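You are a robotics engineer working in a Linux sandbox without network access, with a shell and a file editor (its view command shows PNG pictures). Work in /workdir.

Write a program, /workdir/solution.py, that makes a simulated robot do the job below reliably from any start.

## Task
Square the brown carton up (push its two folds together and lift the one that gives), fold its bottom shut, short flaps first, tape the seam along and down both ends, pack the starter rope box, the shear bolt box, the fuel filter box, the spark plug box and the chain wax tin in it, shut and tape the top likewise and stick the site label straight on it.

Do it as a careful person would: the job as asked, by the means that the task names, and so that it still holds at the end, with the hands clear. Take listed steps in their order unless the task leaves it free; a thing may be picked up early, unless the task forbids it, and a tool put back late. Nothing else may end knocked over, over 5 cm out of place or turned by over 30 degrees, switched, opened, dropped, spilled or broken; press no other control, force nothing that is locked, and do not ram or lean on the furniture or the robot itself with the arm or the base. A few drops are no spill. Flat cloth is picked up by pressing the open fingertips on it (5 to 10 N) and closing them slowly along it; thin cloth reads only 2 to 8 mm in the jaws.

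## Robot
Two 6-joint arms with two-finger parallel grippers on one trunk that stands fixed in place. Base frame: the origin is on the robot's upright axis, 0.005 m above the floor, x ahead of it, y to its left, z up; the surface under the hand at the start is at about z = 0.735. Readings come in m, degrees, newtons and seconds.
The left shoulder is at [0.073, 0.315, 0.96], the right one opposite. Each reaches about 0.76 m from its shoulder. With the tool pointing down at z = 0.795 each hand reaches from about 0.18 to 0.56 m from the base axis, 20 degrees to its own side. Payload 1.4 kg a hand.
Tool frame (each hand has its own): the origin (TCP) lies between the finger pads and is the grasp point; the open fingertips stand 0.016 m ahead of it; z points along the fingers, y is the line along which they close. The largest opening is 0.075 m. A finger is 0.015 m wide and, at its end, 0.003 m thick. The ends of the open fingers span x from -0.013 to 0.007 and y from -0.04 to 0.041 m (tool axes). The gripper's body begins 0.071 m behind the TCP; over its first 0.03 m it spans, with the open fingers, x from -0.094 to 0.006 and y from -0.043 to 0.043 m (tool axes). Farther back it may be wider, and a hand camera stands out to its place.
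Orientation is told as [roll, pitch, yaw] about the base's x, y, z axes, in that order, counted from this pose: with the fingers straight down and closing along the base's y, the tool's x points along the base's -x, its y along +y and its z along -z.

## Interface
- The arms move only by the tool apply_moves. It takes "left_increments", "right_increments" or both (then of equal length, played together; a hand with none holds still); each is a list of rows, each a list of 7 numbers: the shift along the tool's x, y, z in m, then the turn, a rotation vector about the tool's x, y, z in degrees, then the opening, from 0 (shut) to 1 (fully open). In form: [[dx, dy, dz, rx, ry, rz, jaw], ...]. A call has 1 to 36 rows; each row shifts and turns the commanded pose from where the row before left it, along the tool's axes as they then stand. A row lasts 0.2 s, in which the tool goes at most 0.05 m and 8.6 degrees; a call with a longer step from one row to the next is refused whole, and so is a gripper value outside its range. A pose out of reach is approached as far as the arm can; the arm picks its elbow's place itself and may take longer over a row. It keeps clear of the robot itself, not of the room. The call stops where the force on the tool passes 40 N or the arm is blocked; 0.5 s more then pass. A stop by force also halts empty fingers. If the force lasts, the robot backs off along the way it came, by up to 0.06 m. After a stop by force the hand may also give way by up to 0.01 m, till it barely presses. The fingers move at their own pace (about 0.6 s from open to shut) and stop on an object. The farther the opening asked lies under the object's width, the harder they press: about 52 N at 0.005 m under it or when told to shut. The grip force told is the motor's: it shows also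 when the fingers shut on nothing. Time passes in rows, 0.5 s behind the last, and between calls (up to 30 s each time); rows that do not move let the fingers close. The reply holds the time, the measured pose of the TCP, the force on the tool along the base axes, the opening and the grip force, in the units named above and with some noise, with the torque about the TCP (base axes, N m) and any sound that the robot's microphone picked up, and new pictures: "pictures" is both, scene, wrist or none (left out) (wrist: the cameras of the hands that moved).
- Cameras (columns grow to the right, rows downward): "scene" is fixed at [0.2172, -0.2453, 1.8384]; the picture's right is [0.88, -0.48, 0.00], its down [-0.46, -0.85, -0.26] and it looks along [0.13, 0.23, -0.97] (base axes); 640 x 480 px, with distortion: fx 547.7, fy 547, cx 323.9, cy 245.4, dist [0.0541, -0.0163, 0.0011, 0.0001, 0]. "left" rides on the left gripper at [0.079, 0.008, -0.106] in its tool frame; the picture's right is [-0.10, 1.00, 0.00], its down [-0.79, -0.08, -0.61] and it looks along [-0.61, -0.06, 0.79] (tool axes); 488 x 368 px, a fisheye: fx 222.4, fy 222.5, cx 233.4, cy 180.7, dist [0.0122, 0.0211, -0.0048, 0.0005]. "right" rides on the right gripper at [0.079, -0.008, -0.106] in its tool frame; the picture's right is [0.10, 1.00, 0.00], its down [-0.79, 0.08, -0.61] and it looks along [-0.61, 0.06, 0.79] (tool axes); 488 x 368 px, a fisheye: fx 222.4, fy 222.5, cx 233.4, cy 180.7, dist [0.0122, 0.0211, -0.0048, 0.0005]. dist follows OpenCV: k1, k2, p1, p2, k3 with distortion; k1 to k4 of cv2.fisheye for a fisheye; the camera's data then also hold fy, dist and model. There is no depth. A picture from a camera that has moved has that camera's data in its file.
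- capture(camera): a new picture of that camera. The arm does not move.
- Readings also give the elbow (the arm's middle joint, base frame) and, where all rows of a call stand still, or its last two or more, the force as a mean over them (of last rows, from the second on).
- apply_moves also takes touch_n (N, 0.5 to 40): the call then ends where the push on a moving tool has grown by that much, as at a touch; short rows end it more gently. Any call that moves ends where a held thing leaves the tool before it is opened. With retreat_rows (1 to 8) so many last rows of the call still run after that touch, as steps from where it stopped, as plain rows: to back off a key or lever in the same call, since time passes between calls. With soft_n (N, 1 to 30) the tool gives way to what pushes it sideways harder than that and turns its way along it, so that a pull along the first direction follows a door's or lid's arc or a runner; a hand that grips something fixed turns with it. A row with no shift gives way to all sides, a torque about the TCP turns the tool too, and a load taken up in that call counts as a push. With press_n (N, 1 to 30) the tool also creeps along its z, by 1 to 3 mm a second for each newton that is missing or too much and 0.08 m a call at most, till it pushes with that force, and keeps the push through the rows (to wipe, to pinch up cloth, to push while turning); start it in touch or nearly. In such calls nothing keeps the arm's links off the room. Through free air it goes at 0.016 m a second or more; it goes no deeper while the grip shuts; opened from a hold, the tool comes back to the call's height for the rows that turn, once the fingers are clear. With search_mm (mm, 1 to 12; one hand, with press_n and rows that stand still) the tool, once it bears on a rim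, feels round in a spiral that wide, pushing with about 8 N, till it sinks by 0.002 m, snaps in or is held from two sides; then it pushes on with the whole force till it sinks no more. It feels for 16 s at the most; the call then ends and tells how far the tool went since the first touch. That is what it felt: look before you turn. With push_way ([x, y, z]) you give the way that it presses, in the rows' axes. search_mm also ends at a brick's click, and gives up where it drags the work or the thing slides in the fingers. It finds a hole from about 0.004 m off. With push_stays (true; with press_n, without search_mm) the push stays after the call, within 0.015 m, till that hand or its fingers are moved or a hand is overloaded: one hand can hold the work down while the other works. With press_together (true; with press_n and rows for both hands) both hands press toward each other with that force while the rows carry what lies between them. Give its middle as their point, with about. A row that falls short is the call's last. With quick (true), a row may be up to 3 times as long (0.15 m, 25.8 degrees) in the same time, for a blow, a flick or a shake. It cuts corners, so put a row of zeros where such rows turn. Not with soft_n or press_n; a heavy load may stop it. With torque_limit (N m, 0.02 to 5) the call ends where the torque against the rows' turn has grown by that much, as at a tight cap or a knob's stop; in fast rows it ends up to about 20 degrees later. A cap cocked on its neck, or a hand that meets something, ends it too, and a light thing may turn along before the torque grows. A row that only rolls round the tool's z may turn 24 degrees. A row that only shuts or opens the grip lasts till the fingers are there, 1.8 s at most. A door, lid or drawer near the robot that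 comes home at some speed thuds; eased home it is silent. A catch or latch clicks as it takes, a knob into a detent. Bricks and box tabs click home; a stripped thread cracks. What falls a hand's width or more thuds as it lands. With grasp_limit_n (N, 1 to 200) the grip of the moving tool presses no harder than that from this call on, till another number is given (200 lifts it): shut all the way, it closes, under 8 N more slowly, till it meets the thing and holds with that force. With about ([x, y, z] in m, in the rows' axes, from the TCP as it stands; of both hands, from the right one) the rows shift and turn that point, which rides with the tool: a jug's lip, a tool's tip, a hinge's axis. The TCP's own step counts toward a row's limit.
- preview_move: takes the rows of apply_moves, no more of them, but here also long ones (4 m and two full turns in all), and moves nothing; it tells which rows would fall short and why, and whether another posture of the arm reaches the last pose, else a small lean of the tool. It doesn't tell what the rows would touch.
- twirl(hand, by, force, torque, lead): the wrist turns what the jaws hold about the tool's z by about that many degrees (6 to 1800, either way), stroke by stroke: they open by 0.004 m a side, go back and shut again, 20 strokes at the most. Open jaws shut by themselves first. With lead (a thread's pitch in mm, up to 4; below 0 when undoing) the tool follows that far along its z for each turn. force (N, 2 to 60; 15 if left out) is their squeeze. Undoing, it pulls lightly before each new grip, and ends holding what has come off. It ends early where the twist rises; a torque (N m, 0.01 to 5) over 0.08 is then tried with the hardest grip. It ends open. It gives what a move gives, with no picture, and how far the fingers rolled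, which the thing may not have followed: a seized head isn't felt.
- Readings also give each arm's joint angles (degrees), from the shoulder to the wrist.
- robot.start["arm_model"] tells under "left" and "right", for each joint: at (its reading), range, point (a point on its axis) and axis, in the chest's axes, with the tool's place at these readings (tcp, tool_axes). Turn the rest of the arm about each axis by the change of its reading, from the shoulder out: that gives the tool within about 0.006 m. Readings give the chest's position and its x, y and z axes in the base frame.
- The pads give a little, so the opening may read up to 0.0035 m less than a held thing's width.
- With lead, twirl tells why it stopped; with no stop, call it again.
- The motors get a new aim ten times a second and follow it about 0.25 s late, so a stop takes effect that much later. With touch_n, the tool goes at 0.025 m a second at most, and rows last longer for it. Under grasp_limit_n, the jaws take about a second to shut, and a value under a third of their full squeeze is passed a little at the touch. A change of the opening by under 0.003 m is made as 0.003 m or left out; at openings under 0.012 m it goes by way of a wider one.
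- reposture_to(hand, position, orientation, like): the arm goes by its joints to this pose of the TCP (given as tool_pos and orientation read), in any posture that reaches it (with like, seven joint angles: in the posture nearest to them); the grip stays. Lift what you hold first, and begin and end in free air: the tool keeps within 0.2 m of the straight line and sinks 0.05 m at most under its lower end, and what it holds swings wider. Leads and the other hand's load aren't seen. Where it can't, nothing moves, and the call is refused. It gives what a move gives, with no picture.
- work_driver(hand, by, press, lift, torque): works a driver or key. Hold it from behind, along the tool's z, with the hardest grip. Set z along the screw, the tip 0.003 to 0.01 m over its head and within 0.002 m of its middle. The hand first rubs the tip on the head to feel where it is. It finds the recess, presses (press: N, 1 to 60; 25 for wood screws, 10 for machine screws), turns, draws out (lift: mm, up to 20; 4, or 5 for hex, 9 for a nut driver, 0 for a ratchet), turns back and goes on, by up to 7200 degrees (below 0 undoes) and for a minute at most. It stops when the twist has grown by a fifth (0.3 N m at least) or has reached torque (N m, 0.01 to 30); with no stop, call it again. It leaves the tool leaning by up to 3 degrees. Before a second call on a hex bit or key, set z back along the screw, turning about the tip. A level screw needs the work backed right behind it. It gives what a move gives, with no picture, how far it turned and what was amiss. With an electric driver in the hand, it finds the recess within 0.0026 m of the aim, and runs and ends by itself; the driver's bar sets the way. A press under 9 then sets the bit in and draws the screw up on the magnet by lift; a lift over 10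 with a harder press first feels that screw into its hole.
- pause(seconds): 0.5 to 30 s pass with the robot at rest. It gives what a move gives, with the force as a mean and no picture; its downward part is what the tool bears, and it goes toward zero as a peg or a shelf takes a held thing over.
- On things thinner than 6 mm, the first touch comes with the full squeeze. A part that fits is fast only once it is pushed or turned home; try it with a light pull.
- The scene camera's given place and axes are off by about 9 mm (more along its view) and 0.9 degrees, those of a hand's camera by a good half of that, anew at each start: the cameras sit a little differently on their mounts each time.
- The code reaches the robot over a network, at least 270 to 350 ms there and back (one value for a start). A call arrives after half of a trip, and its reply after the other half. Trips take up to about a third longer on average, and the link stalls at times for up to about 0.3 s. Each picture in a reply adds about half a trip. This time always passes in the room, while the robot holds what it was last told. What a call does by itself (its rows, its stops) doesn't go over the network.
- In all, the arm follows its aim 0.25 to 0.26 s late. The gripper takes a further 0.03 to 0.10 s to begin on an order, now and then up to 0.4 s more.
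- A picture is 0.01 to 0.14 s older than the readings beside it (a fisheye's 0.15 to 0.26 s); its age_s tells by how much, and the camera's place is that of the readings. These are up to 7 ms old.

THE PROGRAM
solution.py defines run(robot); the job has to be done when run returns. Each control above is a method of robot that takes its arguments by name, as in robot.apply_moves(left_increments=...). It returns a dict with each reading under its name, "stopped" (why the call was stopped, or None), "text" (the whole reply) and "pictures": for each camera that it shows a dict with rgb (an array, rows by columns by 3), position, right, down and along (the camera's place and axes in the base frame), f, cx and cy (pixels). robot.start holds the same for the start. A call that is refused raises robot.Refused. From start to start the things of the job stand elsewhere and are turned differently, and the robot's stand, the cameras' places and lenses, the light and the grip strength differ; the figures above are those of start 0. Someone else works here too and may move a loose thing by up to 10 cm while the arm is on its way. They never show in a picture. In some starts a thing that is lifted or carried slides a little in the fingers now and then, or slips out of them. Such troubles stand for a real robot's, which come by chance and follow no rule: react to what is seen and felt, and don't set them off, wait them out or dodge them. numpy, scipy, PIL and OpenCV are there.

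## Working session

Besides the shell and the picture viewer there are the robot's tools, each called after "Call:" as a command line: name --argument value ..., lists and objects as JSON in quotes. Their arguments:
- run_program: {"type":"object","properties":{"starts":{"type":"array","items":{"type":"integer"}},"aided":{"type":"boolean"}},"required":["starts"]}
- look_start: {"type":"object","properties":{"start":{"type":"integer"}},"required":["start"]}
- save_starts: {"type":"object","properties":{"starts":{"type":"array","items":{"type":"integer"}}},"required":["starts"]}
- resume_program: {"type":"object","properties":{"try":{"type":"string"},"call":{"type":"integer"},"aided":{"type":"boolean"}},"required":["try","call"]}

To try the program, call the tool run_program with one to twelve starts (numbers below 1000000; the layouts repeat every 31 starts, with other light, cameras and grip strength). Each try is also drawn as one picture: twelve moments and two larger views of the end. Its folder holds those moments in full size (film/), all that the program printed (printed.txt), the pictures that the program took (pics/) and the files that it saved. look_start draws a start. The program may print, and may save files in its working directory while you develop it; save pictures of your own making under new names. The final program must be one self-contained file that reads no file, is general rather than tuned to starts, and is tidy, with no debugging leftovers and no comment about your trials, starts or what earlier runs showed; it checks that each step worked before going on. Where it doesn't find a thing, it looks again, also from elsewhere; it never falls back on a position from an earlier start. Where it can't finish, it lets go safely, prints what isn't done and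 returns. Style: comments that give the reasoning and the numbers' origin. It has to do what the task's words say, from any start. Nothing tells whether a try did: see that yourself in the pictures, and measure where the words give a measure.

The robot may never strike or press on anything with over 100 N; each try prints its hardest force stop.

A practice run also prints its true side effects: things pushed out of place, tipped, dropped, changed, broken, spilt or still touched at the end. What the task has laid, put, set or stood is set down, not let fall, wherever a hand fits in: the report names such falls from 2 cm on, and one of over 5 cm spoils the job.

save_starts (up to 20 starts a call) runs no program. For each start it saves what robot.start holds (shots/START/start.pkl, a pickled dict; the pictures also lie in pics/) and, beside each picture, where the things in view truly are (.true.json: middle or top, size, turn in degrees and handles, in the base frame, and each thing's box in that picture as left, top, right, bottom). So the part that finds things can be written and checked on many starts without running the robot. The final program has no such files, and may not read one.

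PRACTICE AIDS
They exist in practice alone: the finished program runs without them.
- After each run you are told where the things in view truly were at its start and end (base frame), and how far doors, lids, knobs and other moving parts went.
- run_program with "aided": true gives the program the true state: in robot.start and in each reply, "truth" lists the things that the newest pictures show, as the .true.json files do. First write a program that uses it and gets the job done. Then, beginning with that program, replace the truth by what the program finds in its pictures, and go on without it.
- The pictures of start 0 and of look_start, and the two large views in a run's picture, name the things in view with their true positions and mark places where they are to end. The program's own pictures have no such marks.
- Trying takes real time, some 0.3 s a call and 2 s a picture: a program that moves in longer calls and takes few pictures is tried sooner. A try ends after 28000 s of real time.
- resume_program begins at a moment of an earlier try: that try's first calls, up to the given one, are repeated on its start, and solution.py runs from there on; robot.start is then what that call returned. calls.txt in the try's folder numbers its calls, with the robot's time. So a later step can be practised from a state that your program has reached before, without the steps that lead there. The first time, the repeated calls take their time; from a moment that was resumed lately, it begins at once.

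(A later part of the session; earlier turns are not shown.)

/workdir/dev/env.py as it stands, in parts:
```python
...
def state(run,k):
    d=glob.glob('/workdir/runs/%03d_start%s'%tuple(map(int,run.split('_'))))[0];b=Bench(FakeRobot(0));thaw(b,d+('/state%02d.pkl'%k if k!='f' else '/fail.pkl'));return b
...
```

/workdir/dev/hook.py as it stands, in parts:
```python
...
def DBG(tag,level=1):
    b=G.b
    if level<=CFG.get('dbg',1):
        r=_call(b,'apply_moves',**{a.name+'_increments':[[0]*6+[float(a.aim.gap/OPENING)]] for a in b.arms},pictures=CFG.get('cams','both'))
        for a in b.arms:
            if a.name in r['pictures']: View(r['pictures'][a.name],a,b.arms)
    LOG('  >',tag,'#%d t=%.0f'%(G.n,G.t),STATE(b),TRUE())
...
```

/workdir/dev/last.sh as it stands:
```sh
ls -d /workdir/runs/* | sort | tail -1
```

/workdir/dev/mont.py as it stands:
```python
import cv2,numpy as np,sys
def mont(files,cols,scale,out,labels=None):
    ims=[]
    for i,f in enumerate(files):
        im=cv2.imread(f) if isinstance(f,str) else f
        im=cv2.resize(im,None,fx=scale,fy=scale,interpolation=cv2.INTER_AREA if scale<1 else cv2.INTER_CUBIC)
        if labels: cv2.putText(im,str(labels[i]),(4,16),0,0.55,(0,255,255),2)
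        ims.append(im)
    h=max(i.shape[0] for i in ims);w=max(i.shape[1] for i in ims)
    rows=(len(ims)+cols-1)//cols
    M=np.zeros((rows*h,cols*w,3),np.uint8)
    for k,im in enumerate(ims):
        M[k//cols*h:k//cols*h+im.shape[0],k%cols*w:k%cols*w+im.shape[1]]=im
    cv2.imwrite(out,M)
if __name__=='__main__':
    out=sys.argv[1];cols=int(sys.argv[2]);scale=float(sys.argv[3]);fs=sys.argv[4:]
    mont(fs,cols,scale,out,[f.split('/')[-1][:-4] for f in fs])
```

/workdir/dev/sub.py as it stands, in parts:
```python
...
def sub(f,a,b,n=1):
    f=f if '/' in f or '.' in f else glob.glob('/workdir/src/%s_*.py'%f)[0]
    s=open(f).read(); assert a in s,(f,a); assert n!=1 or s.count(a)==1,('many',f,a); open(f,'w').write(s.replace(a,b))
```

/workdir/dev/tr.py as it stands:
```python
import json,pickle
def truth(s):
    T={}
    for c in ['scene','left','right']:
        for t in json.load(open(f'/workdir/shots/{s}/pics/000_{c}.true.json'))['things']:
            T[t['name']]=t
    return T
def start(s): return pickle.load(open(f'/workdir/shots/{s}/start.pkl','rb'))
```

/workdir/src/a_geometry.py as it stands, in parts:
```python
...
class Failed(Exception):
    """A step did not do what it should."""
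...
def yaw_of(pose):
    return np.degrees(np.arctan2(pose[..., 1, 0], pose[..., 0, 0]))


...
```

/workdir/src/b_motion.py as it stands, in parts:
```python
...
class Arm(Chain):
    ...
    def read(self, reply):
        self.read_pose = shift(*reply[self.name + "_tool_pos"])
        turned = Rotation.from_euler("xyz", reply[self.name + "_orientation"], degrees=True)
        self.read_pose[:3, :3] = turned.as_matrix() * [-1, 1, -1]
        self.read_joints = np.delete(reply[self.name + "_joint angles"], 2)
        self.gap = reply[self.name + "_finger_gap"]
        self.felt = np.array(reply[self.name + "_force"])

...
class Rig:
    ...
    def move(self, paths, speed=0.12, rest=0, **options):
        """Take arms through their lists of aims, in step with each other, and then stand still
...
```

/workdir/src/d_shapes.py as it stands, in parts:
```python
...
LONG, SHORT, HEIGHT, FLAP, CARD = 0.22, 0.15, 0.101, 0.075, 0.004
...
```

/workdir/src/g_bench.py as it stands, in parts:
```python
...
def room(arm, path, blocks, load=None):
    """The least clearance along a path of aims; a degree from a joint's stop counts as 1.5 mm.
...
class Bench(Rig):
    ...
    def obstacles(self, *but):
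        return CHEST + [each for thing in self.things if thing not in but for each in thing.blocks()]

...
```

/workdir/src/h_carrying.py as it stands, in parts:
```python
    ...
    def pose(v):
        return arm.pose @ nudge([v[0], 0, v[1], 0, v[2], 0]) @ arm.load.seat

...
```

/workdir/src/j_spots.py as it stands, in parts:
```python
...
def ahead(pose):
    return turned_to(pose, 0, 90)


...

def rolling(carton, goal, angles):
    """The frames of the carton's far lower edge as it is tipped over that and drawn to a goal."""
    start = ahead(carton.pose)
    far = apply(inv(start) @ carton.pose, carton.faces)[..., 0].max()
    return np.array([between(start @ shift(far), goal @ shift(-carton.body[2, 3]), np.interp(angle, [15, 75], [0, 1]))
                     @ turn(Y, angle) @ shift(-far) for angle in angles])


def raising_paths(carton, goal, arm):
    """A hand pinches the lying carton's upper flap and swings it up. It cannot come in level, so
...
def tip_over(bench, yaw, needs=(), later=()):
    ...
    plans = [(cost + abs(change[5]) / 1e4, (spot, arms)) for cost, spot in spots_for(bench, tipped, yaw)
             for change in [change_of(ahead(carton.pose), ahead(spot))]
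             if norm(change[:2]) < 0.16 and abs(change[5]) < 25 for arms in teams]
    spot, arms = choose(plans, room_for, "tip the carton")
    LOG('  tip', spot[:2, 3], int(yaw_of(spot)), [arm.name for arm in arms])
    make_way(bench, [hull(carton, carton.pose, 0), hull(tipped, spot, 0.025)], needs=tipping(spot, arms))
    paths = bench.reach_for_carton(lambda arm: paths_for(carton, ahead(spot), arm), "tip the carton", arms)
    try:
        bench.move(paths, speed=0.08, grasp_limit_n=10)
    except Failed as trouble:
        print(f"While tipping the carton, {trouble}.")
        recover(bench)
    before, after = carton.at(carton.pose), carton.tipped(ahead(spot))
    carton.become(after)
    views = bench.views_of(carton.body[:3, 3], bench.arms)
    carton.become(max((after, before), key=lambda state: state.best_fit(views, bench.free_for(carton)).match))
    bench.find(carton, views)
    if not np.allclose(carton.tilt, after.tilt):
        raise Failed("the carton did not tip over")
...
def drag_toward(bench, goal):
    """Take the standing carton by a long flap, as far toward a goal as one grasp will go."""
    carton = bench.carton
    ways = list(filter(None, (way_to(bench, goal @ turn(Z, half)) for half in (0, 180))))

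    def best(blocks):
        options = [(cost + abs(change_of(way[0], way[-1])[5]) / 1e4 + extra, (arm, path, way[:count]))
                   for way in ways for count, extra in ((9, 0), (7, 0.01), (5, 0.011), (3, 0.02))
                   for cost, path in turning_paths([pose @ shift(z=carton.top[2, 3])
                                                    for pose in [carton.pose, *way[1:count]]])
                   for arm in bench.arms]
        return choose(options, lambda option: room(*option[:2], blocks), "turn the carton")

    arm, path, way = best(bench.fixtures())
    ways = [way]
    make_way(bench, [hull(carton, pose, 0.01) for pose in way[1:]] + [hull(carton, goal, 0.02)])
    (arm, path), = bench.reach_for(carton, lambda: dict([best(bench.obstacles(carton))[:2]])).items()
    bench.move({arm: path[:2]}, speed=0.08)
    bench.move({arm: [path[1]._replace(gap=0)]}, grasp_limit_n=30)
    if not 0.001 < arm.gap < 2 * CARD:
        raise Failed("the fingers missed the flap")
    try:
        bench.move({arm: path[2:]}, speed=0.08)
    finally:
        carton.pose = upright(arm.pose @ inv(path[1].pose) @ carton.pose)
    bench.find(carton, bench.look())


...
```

```bash
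cd /workdir; ls; ls dev; cat dev/lg.sh dev/ls.sh; cat dev/mk.py
```

```text
dev
pics
runs
shots
solution.py
src
start0
v
b.sh
benches
cal
cam.py
dry.py
e1.py
e10.py
e11.py
e12.py
e13.py
e14.py
e15.py
e16.py
e17.py
e18.py
e19.py
e2.py
e20.py
e21.py
e22.py
e23.py
e24.py
e3.py
e4.py
e5.py
e6.py
e7.py
e8.py
e9.py
env.py
freeze.py
hook.py
kfit.py
last.sh
lay.py
lg.sh
lib0.py
lib1.py
lp.sh
ls.sh
mk.py
mkbench.py
mont.py
ov.py
ovl.py
sm.py
sub.py
tp.py
tr.py
vw.py
x_a.py
x_b.py
x_grip.py
x_gun.py
x_mu.py
x_poke.py
x_self.py
x_survey.py
x_tip.py
x_tip2.py
cat ${1:-$(/workdir/dev/last.sh)}/log.txt | sed -E 's/ p\[[^]]*\]//g; s/ g0.000//g; s/ [a-z][bt]f=0//g; s/\[ +/[/g; s/  +/ /g; s/ (bbf|fbf|lbf|rbf)=90//g; s/brown=//'
# short logs of all starts of a run (default newest): only troubles and carton fits after a change
r=${1:-$(ls /workdir/runs | tail -1 | cut -c1-3)}
for d in /workdir/runs/${r}_start${2:-*}; do echo "#### $(basename $d)"; sh /workdir/dev/lg.sh $d | grep -vE ' m(0\.[5-9].|1\.00) [0-9]+ d\[-?[0-4] -?[0-4] -?[0-2]\]' | grep -vE '^ (take|down|slide \[-?0\. -?0\. -?0\.\]|>)|here$' | sed -E 's/^(== [0-9]+) [^#]*(#[0-9]+).*/\1 \2/; s/ \[0\.[0-9]+, -?0\.[0-9]+\] -?[0-9]+$//; s/ (box|carton)//' | uniq | cut -c1-230; done
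# mk.py [from=RUN_startS:STEP] [stop=K] [dbg=N] [x=extra.py]  -> solution.py (dev build)
import sys,glob,pickle
A=dict(a.split('=') for a in sys.argv[1:]);C={k:int(v) for k,v in A.items() if k in('stop','dbg','split')}
if 'cams' in A: C['cams']=A['cams']
if 'from' in A:
    r,k=A['from'].split(':');r,s=r.split('_');d=glob.glob('/workdir/runs/%03d_start%s'%(int(r),s))[0];C['src']=d+'/state%02d.pkl'%int(k);C['first']=int(A.get('first',k))
    print('resume',d.split('/')[-1],pickle.load(open(C['src'],'rb'))[1]['n'])
s=''.join(open(f).read() for f in sorted(glob.glob('/workdir/src/*.py')))+'\nCFG=%r\n'%C+open('/workdir/dev/freeze.py').read()+open('/workdir/dev/hook.py').read()+(open(A['x']).read() if 'x' in A else '')
compile(s,'solution.py','exec');open('/workdir/solution.py','w').write(s)
```

```bash
cd /workdir && cat dev/hook.py dev/env.py dev/vw.py; sed -n 165,182p src/b_motion.py
```

```text
# ======== dev hook
np.set_printoptions(precision=3,suppress=True,linewidth=220)
class G: n=0;t=0;b=None;f=None;truth={};seen={};views=[]
def LOG(*a):
    if G.f is None: G.f=open('log.txt','w')
    print(*['%.4g'%x if isinstance(x,float) else x for x in a],file=G.f,flush=True)
def TRUE():
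    S=G.seen
    return ' '.join('%s=%d'%(''.join(w[0] for w in n.split()),t['now']) for n,t in sorted(S.items()) if 'now' in t and abs(t['now'])>2 and n not in('back wall','right wall'))+''.join(' %s=%s %d'%(n[:5],S[n]['centre'][:2],S[n]['yaw']) for n in ('brown carton',) if n in S)
def STATE(b,arms=None):
    return ' '.join('|%s e%s %.0fd F%s g%d'%(a.name[0],((apply(a.pose,a.aim.at)-apply(a.aim.pose,a.aim.at))*1e3).round().astype(int),norm(change_of(a.pose,a.aim.pose)[3:]),a.felt.round().astype(int),a.gap*1e3) for a in arms or b.arms)
def DBG(tag,level=1):
    b=G.b
    if level<=CFG.get('dbg',1):
        r=_call(b,'apply_moves',**{a.name+'_increments':[[0]*6+[float(a.aim.gap/OPENING)]] for a in b.arms},pictures=CFG.get('cams','both'))
        for a in b.arms:
            if a.name in r['pictures']: View(r['pictures'][a.name],a,b.arms)
    LOG('  >',tag,'#%d t=%.0f'%(G.n,G.t),STATE(b),TRUE())
_call0=Rig.call
def _call(s,control,**k):
    G.n+=1
    r=_call0(s,control,**k);G.t=r['t']
    G.seen={t['name'].replace('brown carton ',''):t for t in r.get('truth',[])};G.truth.update(G.seen)
    odd={a:v for a,v in r.items() if not a.startswith(('left_','right_','chest','left joints','right joints','stopped ')) and a not in('t','text','truth','pictures','stops so far') and v}
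    if 'scene' in (r.get('pictures') or {}): os.makedirs('views',exist_ok=True);pickle.dump(dict(r['pictures']['scene']),open('views/%03d_scene.pkl'%G.n,'wb'))
    if odd and list(odd)!=['heard'] or 'thud' in str(odd): LOG('  !! #%d'%G.n,odd,STATE(s))
    return r
Rig.call=_call
_move=Rig.move
def _mv(s,paths,speed=.12,rest=0,**k):
    n=CFG.get('split',0);L=max(map(len,paths.values()))
    if not n or speed>.2 or L<=n: return _move(s,paths,speed,rest,**k)
    h=''
    for i in range(0,L,n):
        r=_move(s,{a:p[i:i+n] or p[-1:] for a,p in paths.items()},speed,rest*(i+n>=L),**k);h+=r['heard'];DBG('%d/%d'%(min(i+n,L),L))
    return dict(r,heard=h)
Rig.move=_mv
_vinit=View.__init__
def _vi(s,*a):
    _vinit(s,*a);s.n=G.n;os.makedirs('views',exist_ok=True)
    pickle.dump(dict(s.__dict__,arm=s.arm.name,loads={a.name:tuple(x)[1:] for a,x in s.loads.items()},states={a.name:x for a,x in s.states.items()}),open('views/%03d_%s.pkl'%(G.n,s.arm.name),'wb'))
View.__init__=_vi
_acc=Thing.accept
def _ac(s,f):
    old=s.pose;r=_acc(s,f)
    if G.n>18 or not r: LOG('  fit #%d'%G.n,s.name,'' if r else 'NO',f.values[:2],np.round(f.values[2:]).astype(int),'m%.2f %d'%(f.match,f.shown),'' if old is None else 'd%s'%np.round(np.r_[(f.values[:2]-old[:2,3])*1e3,wrap(f.values[2]-yaw_of(old))]).astype(int),TRUE() if s.name=='carton' else '')
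    return r
Thing.accept=_ac
_finit=Failed.__init__
def _fi(s,*a):
    _finit(s,*a);LOG('  FAILED #%d'%G.n,*a);G.lost=getattr(G,'lost',0)+('nowhere' in a[0])
    if G.lost>1: raise KeyError('lost')
Failed.__init__=_fi
def run(robot):
    import traceback
    first=0;src=CFG.get('src')
    if src:
        class R0: start=pickle.load(open('/workdir/shots/0/start.pkl','rb'))
        b=Bench(R0);b.robot=robot;m=thaw(b,src);G.n=m['n'];first=CFG['first'];G.truth=m.get('truth',{})
    else: b=Bench(robot)
    G.b=b
    try:
        for k,(name,step,*ar) in enumerate(STEPS):
            if k<first: continue
            freeze(b,'state%02d.pkl'%k,n=G.n,truth=G.truth)
            if k>=CFG.get('stop',99): break
            LOG('== %d %s #%d t=%.0f cpu=%.0f'%(k,name,G.n,G.t,time.process_time()));persist(step,b,*ar)
        else: freeze(b,'state%02d.pkl'%(k+1),n=G.n,truth=G.truth)
        if 'extra' in globals(): extra(b);freeze(b,'state99.pkl',n=G.n,truth=G.truth)
        LOG('== END #%d t=%.0f'%(G.n,G.t))
    except Exception as e:
        LOG(traceback.format_exc() if not isinstance(e,Failed) and getattr(G,"lost",0)<2 else ' <- '.join('%s:%d'%(x.name,x.lineno) for x in traceback.extract_tb(e.__traceback__)[::-1]));freeze(b,'fail.pkl',n=G.n,truth=G.truth);print('FAIL',e)
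        CFG['dbg']=9;DBG('fail')
def peek(b,arm,P,ways):
    for yaw,pitch,d in ways:
        aim=Aim(hand(P,yaw,pitch)@turn(Y,-20)@shift(z=-d)@turn(Y,20)@shift(*FINGERTIP-arm.mount[:3,3]),0)
        if room(arm,[aim],b.obstacles()+b.other_arm(arm))>.005: b.travel({arm:aim});b.look([arm]);LOG('peek',G.n,yaw,pitch,d);return
    LOG('no peek')
def INSIDE(b):
    c=G.truth['brown carton'];F=placed(*c['centre'][:2],0,c['yaw'])@shift(y=-.077);F=F@turn(Z,180*(F[0,1]<0));z=.96-b.left.shoulder[2,3]
    return ' '.join('%s%s y%d t%s;'%(g.name.split()[1],(apply(inv(F),np.array(t['centre'])-z*Z)*1e3).round().astype(int),wrap(t['yaw']-c['yaw'],180),t.get('tilt','')) for g in b.goods for t in [G.seen.get(g.name)] if t and norm(np.array(t['centre'][:2])-F[:2,3])<.13)
# exec'd by offline scripts: loads src + helpers
import sys,glob,pickle,time,os,json
sys.path.insert(0,'/workdir/dev')
for _f in sorted(glob.glob('/workdir/src/*.py')): exec(compile(open(_f).read(),_f,'exec'))
from tr import truth,start
from mont import mont
np.set_printoptions(precision=3,suppress=True,linewidth=200)
def load_survey(s,cal=True):
    d=glob.glob('/workdir/runs/042_start%d'%s)[0];st,A=pickle.load(open(d+'/survey.pkl','rb'));arms={}
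    for n,a in A.items():
        arms[n]=Arm(n,start(s));arms[n].__dict__.update({k:x for k,x in a.items() if k!='shoulder'})
    views=[]
    for x in st:
        v=View.__new__(View);v.__dict__.update(x);v.arm=arms[x['arm']];v.states={arms[n]:q for n,q in x['states'].items()};v.loads={};views.append(v)
    arms=list(arms.values())
    if cal:
        for a,(z,m,sh,cl) in zip(arms,pickle.load(open(d+'/cal.pkl','rb'))): a.zero_error=z;a.mount=m;a.shoulder=shift(*sh-.74*Z);a.cloud=cl-.74*Z
    for v in views: v.place()
    for a in arms: a.grey=balance([v for v in views if v.arm is a])
    return views,arms,d
def drawpoly(im,v,P,col,k=1,closed=True):
    P=np.asarray(P,float);Q=np.vstack([np.linspace(a,b,8) for a,b in zip(P,np.roll(P,-1,0))]);uv=v.pixels(apply(inv(v.pose),Q))
    cv2.polylines(im,[np.int32(((uv+.5)*k-.5)*16)],True,col,1,cv2.LINE_AA,4)
def big(v,k): return cv2.resize(v.rgb[...,::-1],None,fx=k,fy=k,interpolation=cv2.INTER_CUBIC)

def outline(im,v,faces,col=(255,0,255)):
    cv2.drawContours(im,cv2.findContours(silhouette(v,faces),cv2.RETR_LIST,cv2.CHAIN_APPROX_NONE)[0],-1,col,1)
class FakeRobot:
    class Refused(Exception): pass
    def __init__(s,n): s.start=start(n)
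def replay_survey(s):
    views,arms,d=load_survey(s,False);b=Bench(FakeRobot(s));b.left,b.right=b.arms=arms;it=iter(views)
    for v in views:v.maps={}
    b.swing=lambda *a,**k:None;b.look=lambda *a:[next(it),next(it)]
    b.survey();del b.swing,b.look;return b,views
def fake_bench(s):
    f='/workdir/dev/benches/%d.pkl'%s
    if os.path.exists(f):
        b=Bench(FakeRobot(s));thaw(b,f);return b
    b=Bench(FakeRobot(s));T=truth(s);z0=[t for t in T.values() if 'box' in t['name']][0]['foot_top_z'][0]
    for a in b.arms: a.shoulder=Chain(a.side,z0).shoulder;a.aim=Aim(a.links(SURVEY[-1])[-1],0);a.gap=0
    I=T['brown carton inside'];b.carton.pose=placed(*I['top'][:2],0,I['yaw'])@shift(.075,.045)
    for t in b.things[2:]:
        n=[k for k in T if k.endswith(t.name)]
        if n: t.pose=placed(*T[n[0]]['centre'][:2],t.height,T[n[0]]['yaw']+90*(t is b.label))
    return b
exec(open('/workdir/dev/freeze.py').read())
def LOG(*a): pass
def DBG(*a): pass
def STATE(*a): return ""
CFG={}
def dry(b,verbose=False):
    "make a bench run without a robot: moves succeed at once, things are where expected"
    global gauge,fit
    b.rows=0
    for t in b.loose:
        if t.arm is None: t.arm=b.right if t is b.gun or t.round else b.left
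    def call(control,**k):
        b.rows+=max([len(v) for n,v in k.items() if n.endswith('increments')]+[0])+4;G.n+=1
        for a in b.arms:
            q=a.joints_for(shift(*.02*unit(a.aim.force)*(norm(a.aim.force)>18))@a.aim.pose)[0];a.read_joints=q-a.zero_error-a.strain(q,a.aim)[1]
            if a.aim.gap>0 or not a.load.blocks: a.gap=a.aim.gap
            if 'grasp_limit_n' in k and a.name+'_increments' in k and a.aim.gap==0:
                t=min([t for t in b.things if t.pose is not None],key=lambda t:distance_to(t.blocks(),np.r_[a.tip,0][None]));a.gap=getattr(t,'width',.003)
        return {'stopped':None,'heard':'rip rip rip snap'}
    b.call=call;b.look=lambda *a:[None]
    Thing.refit=lambda *a,**k:True;Thing.best_fit=lambda *a:Fit(0,1,1,1);gauge=lambda *a:None;fit=lambda *a:Fit(np.zeros(3),1,999,0)
    return b
def load_views(run,*ns,state=None):
    d=glob.glob('/workdir/runs/%03d_start%s'%tuple(map(int,run.split('_'))))[0];b=Bench(FakeRobot(0));thaw(b,d+'/'+state+'.pkl' if state else sorted(glob.glob(d+'/state*.pkl'))[-1]);arms={a.name:a for a in b.arms};out=[]
    for n in ns:
        for f in sorted(glob.glob(d+'/views/%03d_[lr]*.pkl'%n)):
            x=pickle.load(open(f,'rb'));v=View.__new__(View);v.__dict__.update(x);v.arm=arms[x['arm']];v.states={arms[k]:q for k,q in x['states'].items()};v.loads={arms[k]:Load(None,*q) for k,q in x.get('loads',{}).items()};v.place();out.append(v)
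    return b,out
def topview(b,extra=(),k=330):
    im=np.full((int(.95*k),int(1.6*k),3),40,np.uint8)
    def px(P): P=np.asarray(P);return np.int32(np.c_[(.85-P[:,1])*k,(.95-P[:,0])*k])
    def hull(bl): return cv2.convexHull(px(apply(bl[0],np.array(list(itertools.product((-1,1),repeat=3)))*bl[1])))
    if b.table is not None: cv2.fillPoly(im,[px(apply(b.table,TABLE_TOP[0]))],(110,110,110))
    C=dict(white=(230,230,230),card=(100,150,190),gun=(60,60,220),blue=(255,80,0),red=(0,0,255),green=(0,200,0),yellow=(0,230,230),orange=(0,130,255))
    for t in b.things:
        for bl in t.blocks(): cv2.fillPoly(im,[hull(bl)],C[t.colour])
    for bl in list(extra)+CHEST: cv2.polylines(im,[hull(bl)],True,(255,0,255),1)
    return im
def state(run,k):
    d=glob.glob('/workdir/runs/%03d_start%s'%tuple(map(int,run.split('_'))))[0];b=Bench(FakeRobot(0));thaw(b,d+('/state%02d.pkl'%k if k!='f' else '/fail.pkl'));return b
def watch(b):
    "dry bench that prints the least distance between the arms in two-handed moves"
    m=b.move
    def mv(paths,speed=.12,**k):
        if speed<.2 and max(map(len,paths.values()))>1:
            P={a:paths.get(a,[a.aim]) for a in b.arms};n=max(map(len,P.values()));d=[]
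            for i in range(n):
                l,r=(P[a][min(i,len(P[a])-1)] for a in b.arms);A,B=(arm_balls(a.links(a.joints_for(x.pose)[0]),x.gap or 0,a.load) for a,x in zip(b.arms,(l,r)))
                d.append((norm(A[:,None,:3]-B[:,:3])-A[:,3:]-B[:,3]).min())
            if min(d)<.005: print('   arms apart',np.round(np.array(d)*1e3).astype(int))
        return m(paths,speed,**k)
    b.move=mv;return b
def TRUE(*a): return ""
class G: n=0;seen={};truth={}
def INSIDE(*a): return ""
def apart(b,l,r,ld=Load(),who=False):
    A,B=(arm_balls(a.links(a.joints_for(x.pose)[0]),x.gap or 0,L) for a,x,L in zip(b.arms,(l,r),(Load(),ld)));D=norm(A[:,None,:3]-B[:,:3])-A[:,3:]-B[:,3]
    i,j=np.unravel_index(D.argmin(),D.shape)
    return (int(D.min()*1e3),A[i,3],B[j,3]) if who else int(D.min()*1e3)
def scene_px(p,P):
    R=np.array([p['right'],p['down'],p['along']]);q=(np.asarray(P,float)-p['position'])@R.T;u=q[...,:2]/q[...,2:];r=np.minimum((u**2).sum(-1,keepdims=True),1)
    return u*(1+p['dist'][0]*r+p['dist'][1]*r*r)*[p['f'],p['fy']]+[p['cx'],p['cy']]
def scene_overlay(s,b):
    p=start(s)['pictures']['scene'];im=np.ascontiguousarray(p['rgb'][...,::-1]);z=(.96-b.left.shoulder[2,3])*Z
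    for F in (apply(b.table,TABLE_TOP),apply(b.leaflet.pose,LEAFLET_SHEET)): cv2.polylines(im,[np.int32(scene_px(p,rims(F)[0]+z))],True,(255,0,255),2)
    return im
# vw.py RUN_start first last [cams=lrs] [size] [zoom]: pictures by call number (l,r wrist; s scene)
import sys;exec(open('/workdir/dev/env.py').read());import cam
a=sys.argv;ims=[];lab=[];cams=a[4] if len(a)>4 else 'lr';S=int(a[5]) if len(a)>5 else 380;zoom=float(a[6]) if len(a)>6 else 1
for run in a[1].split(','):
  d=glob.glob('/workdir/runs/%03d_start%s'%tuple(map(int,run.split('_'))))[0];fs=sorted(glob.glob(d+'/views/*.pkl'));last=int(fs[-1].split('/')[-1][:3])
  ns=[int(x) for x in a[2].split(',')] if ',' in a[2] else range(int(a[2])%(last+1),int(a[3])%(last+1)+1)
  b=Bench(FakeRobot(0));thaw(b,sorted(glob.glob(d+'/state*.pkl'))[-1]);P=np.r_[(b.carton.pose[:2,3] if b.carton.pose is not None else [.42,0]),.82]
  for f in fs:
    n,c=os.path.basename(f)[:-4].split('_')
    if int(n) not in ns or c[0] not in cams: continue
    x=pickle.load(open(f,'rb'));im=np.ascontiguousarray(x['rgb'][...,::-1])
    if c=='scene':
        R=np.array([x['right'],x['down'],x['along']]);pr=lambda P:(lambda p:p[:2]/p[2]*x['f']+[x['cx'],x['cy']])(R@(P-x['position']));w=.33/zoom
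        im=cv2.warpAffine(im,cv2.getAffineTransform(np.float32([pr(P),pr(P-w*Y),pr(P+w*X)]),np.float32([[S/2,S*.375],[S,S*.375],[S/2,-S*.125]])),(S,int(S*.75)),flags=cv2.INTER_CUBIC)
    else:
        im=cv2.getRectSubPix(im,(int(488/zoom),int(368/zoom)),(243.5-20*(zoom>1),183.5-20*(zoom>1)));im=cv2.resize(im[::-1,::-1],(S,int(S*.75)),interpolation=cv2.INTER_AREA if S*zoom<488 else cv2.INTER_CUBIC)
    ims.append(im);lab.append(n+c[0])
mont(ims,min(len(ims),max(1,1560//S)//len(cams)*len(cams)),1,'/workdir/v/a.png',lab)
            parts = max(1, *(rows_needed(arm.command, commands[arm], 0.049, 8.5) for arm in goals))
            for arm, command in commands.items():
                poses = [between(arm.command, command, n / parts) for n in range(parts + 1)]
                rows[arm] += [[*change_of(a, b).tolist(), float(arm.aim.gap / OPENING)]
                              for a, b in zip(poses, poses[1:])]
                arm.command = command

    def lose_track(self, arms):
        """After a broken-off call the command is unknown; going to the pose as read sets it."""
        for arm in arms:
            pose = arm.command = arm.read_pose
            angles = Rotation.from_matrix(pose[:3, :3] * [-1, 1, -1]).as_euler("xyz", degrees=True)
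            try:
                self.call("reposture_to", hand=arm.name, position=pose[:3, 3].tolist(),
                          orientation=angles.tolist())
            except Failed:
                pass  # a stop by force has itself put the command there
            arm.aim = Aim(arm.pose, arm.aim.gap)
```

```bash
cd /workdir && sh dev/lg.sh runs/099_start0 | cut -c1-220 | head -50; ls runs/099_start0 runs/099_start0/film; nproc
```

```text
== 0 look round #0 t=0 cpu=0
== 1 square the carton up #18 t=49 cpu=11
 slide [0.1 -0.075 8. ]
 park starter rope box
 fit #20 starter rope box [0.281 0.084] [69] m1.00 366 d[1 -1 0] 
 take starter rope box |l e[-3 2 -3] 0d F[0 2 1] g53
 down |l e[1 -1 2] 0d F[-1 0 1] g53
 fit #27 starter rope box [0.49 0.448] [17] m0.96 362 d[-2 3 0] 
 park tape gun
 fit #29 tape gun [0.442 -0.294] [12] m0.78 535 d[-1 -1 0] 
 take tape gun |r e[-3 -1 -2] 0d F[1 -1 1] g21
 down |r e[-3 0 0] 1d F[0 0 -2] g21
 fit #36 tape gun [0.628 -0.297] [-1] m0.81 431 d[0 1 -1] 
 fit #38 carton [0.457 0.017] [-97 2 0 0 3 2] m0.98 1452 d[1 1 0] [0.472, 0.09] -97
 fit #40 carton [0.376 -0.069] [-89 2 1 1 4 1] m0.96 1442 d[7 5 0] [0.381, 0.007] -89
 slide [0. 0. 0.]
 fit #42 carton [0.374 -0.068] [-89 2 1 1 4 1] m1.00 939 d[-3 1 0] [0.381, 0.007] -89
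gave True 14 |l e[-4 0 -1] 0d F[0 7 9] g0 |r e[-16 16 -5] 5d F[1 -12 6] g49
 fit #51 carton [0.366 -0.078] [-91 85 1 1 4 1] m0.85 748 d[-11 7 -2] lw=87 [0.374, -0.073] -91
== 2 stand it on end #51 t=170 cpu=29
 tip [0.34 -0.075] -102 ['right']
 fit #54 carton [0.367 -0.075] [-92 89 1 1 2 1] m0.82 1371 d[1 3 -1] lw=87 [0.374, -0.073] -91
 fit #57 carton [0.395 -0.076] [-89 87 0 1 1 2] m0.97 1464 d[27 -1 3] lw=86 [0.401, -0.073] -89
 FAILED #57 the carton did not tip over
 tip [0.38 -0.075] -90 ['left']
 fit #62 carton [0.394 -0.077] [-89 85 0 1 0 2] m0.95 1543 d[-1 -1 0] lw=86 [0.401, -0.073] -89
 fit #65 carton [0.412 -0.077] [-92 85 0 1 1 2] m0.95 1526 d[18 1 -3] lw=84 [0.419, -0.07] -92
 FAILED #65 the carton did not tip over
 tip [0.4 -0.05] -90 ['left']
 fit #70 carton [0.412 -0.078] [-92 83 0 1 1 2] m0.95 1449 d[0 -1 0] lw=84 [0.419, -0.07] -92
 fit #74 carton [0.425 -0.071] [-97 84 0 1 1 2] m0.92 1498 d[13 7 -6] lw=83 [0.432, -0.064] -97
 FAILED #74 the carton did not tip over
 tip [0.4 -0.075] -96 ['right']
 fit #79 carton [0.425 -0.071] [-97 84 0 1 1 3] m0.83 1343 d[0 0 0] lw=83 [0.432, -0.064] -97
 fit #83 carton [0.429 -0.079] [-97 83 1 2 0 3] m0.95 1510 d[4 -8 0] lw=82 [0.437, -0.07] -97
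 FAILED #83 the carton did not tip over
tip_over:1882 <- stand_up:2294 <- persist:1401 <- run:2439
 > fail #86 t=299 |l e[0 0 0] 0d F[-1 2 -1] g39 |r e[-1 0 0] 0d F[2 0 0] g39 lw=82 [0.437, -0.07] -97
runs/099_start0:
calls.txt
fail.pkl
film
film.png
log.txt
pics
printed.txt
solution.py
state00.pkl
state01.pkl
state02.pkl
views

runs/099_start0/film:
00_0s.png
01_20s.png
02_31s.png
03_48s.png
04_88s.png
05_113s.png
06_129s.png
07_155s.png
08_197s.png
09_240s.png
10_271s.png
11_300s.png
2
```

```bash
cd /workdir && cat dev/x_tip.py; cat > /tmp/t1.py <<'E'
exec(open('/workdir/dev/env.py').read())
for run in ('99_0','99_29','99_8','94_10'):
    b=state(run,2);c=b.carton;print(run,c.pose[:2,3],yaw_of(c.pose),c.corner,'table',b.table[:2,3],yaw_of(b.table))
    for arm in b.arms:
        out=[]
        for k,(cost,path) in enumerate(raising_paths(c,ahead(c.pose),arm)):
            out.append(int(1e3*room(arm,path[:7],b.obstacles(c))))
        print(arm.name,np.array(out).reshape(3,-1).clip(-99))
E
python3 /tmp/t1.py
```

```text
def persist(step,b,*a): return step(b,*a)
99_0 [ 0.366 -0.078] -91.23809376402137 85.26201072151045 table [0.574 0.015] 6.1703926234994
left [[-71 -67 -73 -55 -50 -60 -76 -74 -78 -43 -35 -47]
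 [-55 -50 -60 -43 -37 -47 -61 -58 -64 -26 -17 -34]
 [-38 -33 -43 -24 -14 -33 -48 -43 -52  -9   1 -20]]
right [[ -4 -34  -1 -99   0 -99 -45 -67 -10 -99 -99 -99]
 [  3 -31  10  -7   5 -24 -45 -51 -10 -99 -15 -99]
 [ 10 -14  15  10  10  -9 -20 -25  -2 -14   0 -32]]
99_29 [ 0.369 -0.173] -90.1835014582658 83.83834586858845 table [ 0.53  -0.201] -11.264291252473978
left [[-77 -75 -79 -67 -65 -70 -80 -80 -99 -55 -52 -61]
 [-64 -61 -67 -55 -51 -58 -71 -68 -99 -47 -41 -51]
 [-54 -49 -52 -43 -40 -44 -99 -52 -99 -34 -29 -39]]
right [[-45 -22 -54 -99 -99 -99 -19 -19 -26 -99 -99 -99]
 [-21  -1 -46 -57 -37 -99  -6  -5  -9 -99 -99 -99]
 [-15  15 -26 -34 -28 -34  11  11  -1 -26 -32 -99]]
99_8 [ 0.432 -0.199] -101.59522135162653 83.14726455197386 table [ 0.562 -0.099] -5.450870090071397
left [[-23 -15 -29  -5   4 -14 -33 -25 -38   9  22   0]
 [-12  -3 -19   4  15  -4 -22 -14 -99  19  31   8]
 [  0  11  -7  17  28   7 -99  -3 -99  30  43  19]]
right [[-26   0 -99 -99 -99 -99  23  20  -6 -99 -99 -99]
 [ -3  21 -22 -35 -19 -36  32  40  15 -99 -34 -99]
 [ 21  33   8  -2   7  -5  42  52  34  -7  -9 -10]]
94_10 [ 0.404 -0.056] -94.75283966584152 85.87913208342475 table [ 0.568 -0.083] -10.742710357546382
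left [[-36 -28 -46 -16  -2 -26 -47 -41 -52   8  18  -5]
 [-24 -13 -31   1  15 -11 -37 -30 -44  19  26   5]
 [ -5   6 -14  16  32   3 -19 -10 -27  32  34  21]]
right [[-28 -31  -1   5 -12 -18 -34 -40 -33 -25   5 -99]
 [ -7 -13   9  19   5  -3 -19 -24 -13 -10  14 -35]
 [ 16   6  30  28  29  17   1  -4  10   3  24 -13]]
```

View /workdir/runs/099_start0/film.png

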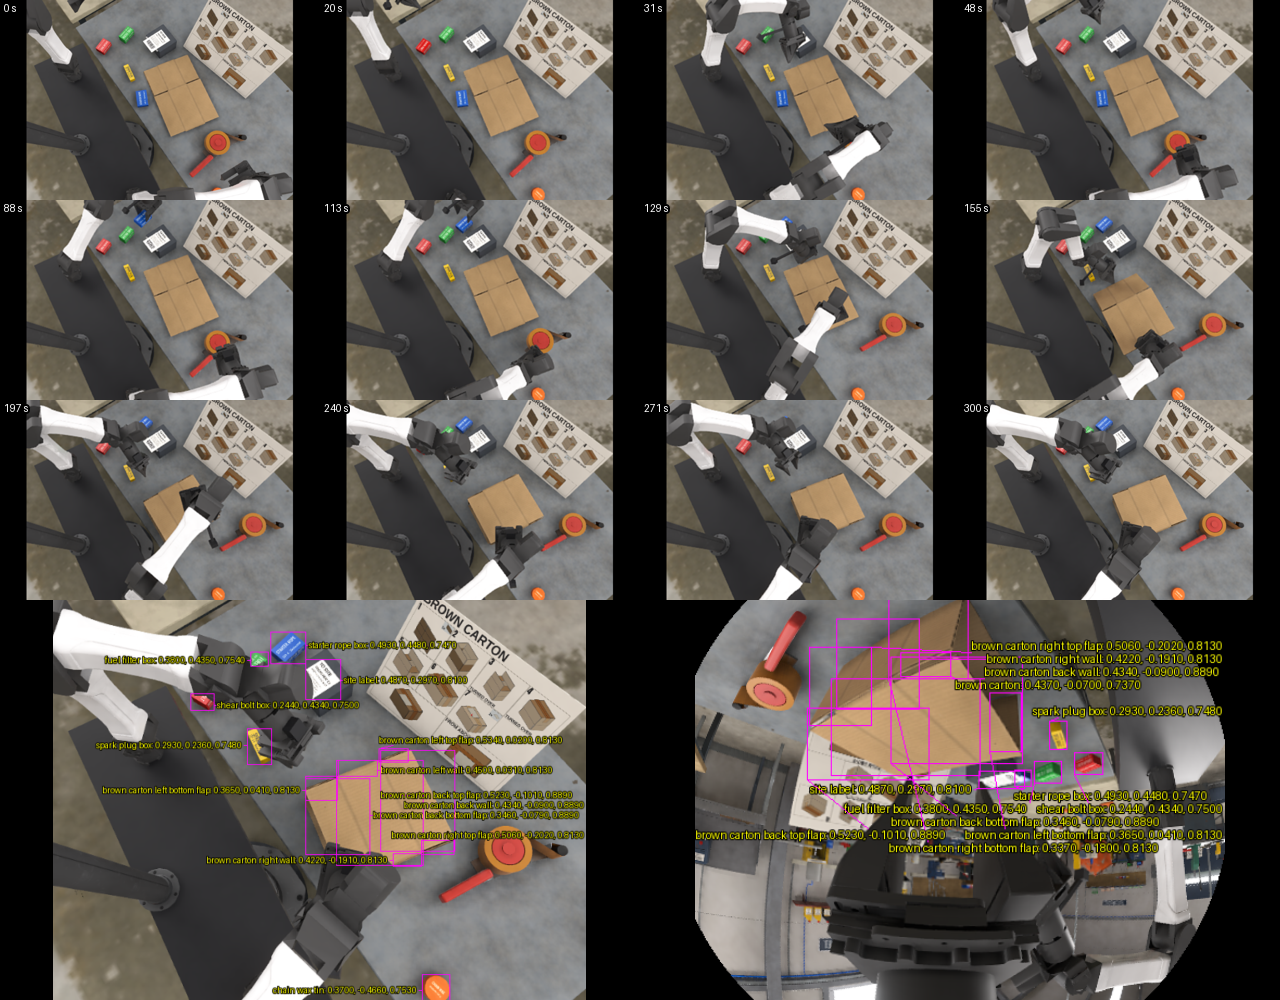

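```bash
cd /workdir && cat dev/sub.py && cat > /tmp/e.py <<'E'
exec(open('/workdir/dev/sub.py').read())
sub('j','''    try:
        bench.move(paths, speed=0.08, grasp_limit_n=10)
    except Failed as trouble:''','''    if not carton.taped:
        paths = {arm: pinch_flap(bench, arm, path, 10) for arm, path in paths.items()}
    try:
        bench.move(paths, speed=0.08)
    except Failed as trouble:''')
sub('j','''    bench.move({arm: path[:2]}, speed=0.08)
    bench.move({arm: [path[1]._replace(gap=0)]}, grasp_limit_n=30)
    if not 0.001 < arm.gap < 2 * CARD:
        raise Failed("the fingers missed the flap")
    try:
        bench.move({arm: path[2:]}, speed=0.08)
''','''    rest = pinch_flap(bench, arm, path, 30)
    try:
        bench.move({arm: rest}, speed=0.08)
''')
sub('j','''def rolling(carton''','''def pinch_flap(bench, arm, path, grip):
    """Go to a path's second aim and shut the jaws on a flap there. Returns the rest of the path."""
    bench.move({arm: path[:2]}, speed=0.08)
    DBG('astride')
    bench.move({arm: [path[1]._replace(gap=0)]}, grasp_limit_n=grip)
    DBG('pinched')
    if not 0.001 < arm.gap < path[1].gap - 0.025:
        bench.move({arm: [path[1]] * 3 + path[:1]}, speed=0.08)
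        raise Failed("the fingers missed the flap")
    return path[2:]


def rolling(carton''')
E
python3 /tmp/e.py && python3 dev/mk.py from=99_29:2 stop=8
```

```text
import glob
def sub(f,a,b,n=1):
    f=f if '/' in f or '.' in f else glob.glob('/workdir/src/%s_*.py'%f)[0]
    s=open(f).read(); assert a in s,(f,a); assert n!=1 or s.count(a)==1,('many',f,a); open(f,'w').write(s.replace(a,b))
resume 099_start29 38
```

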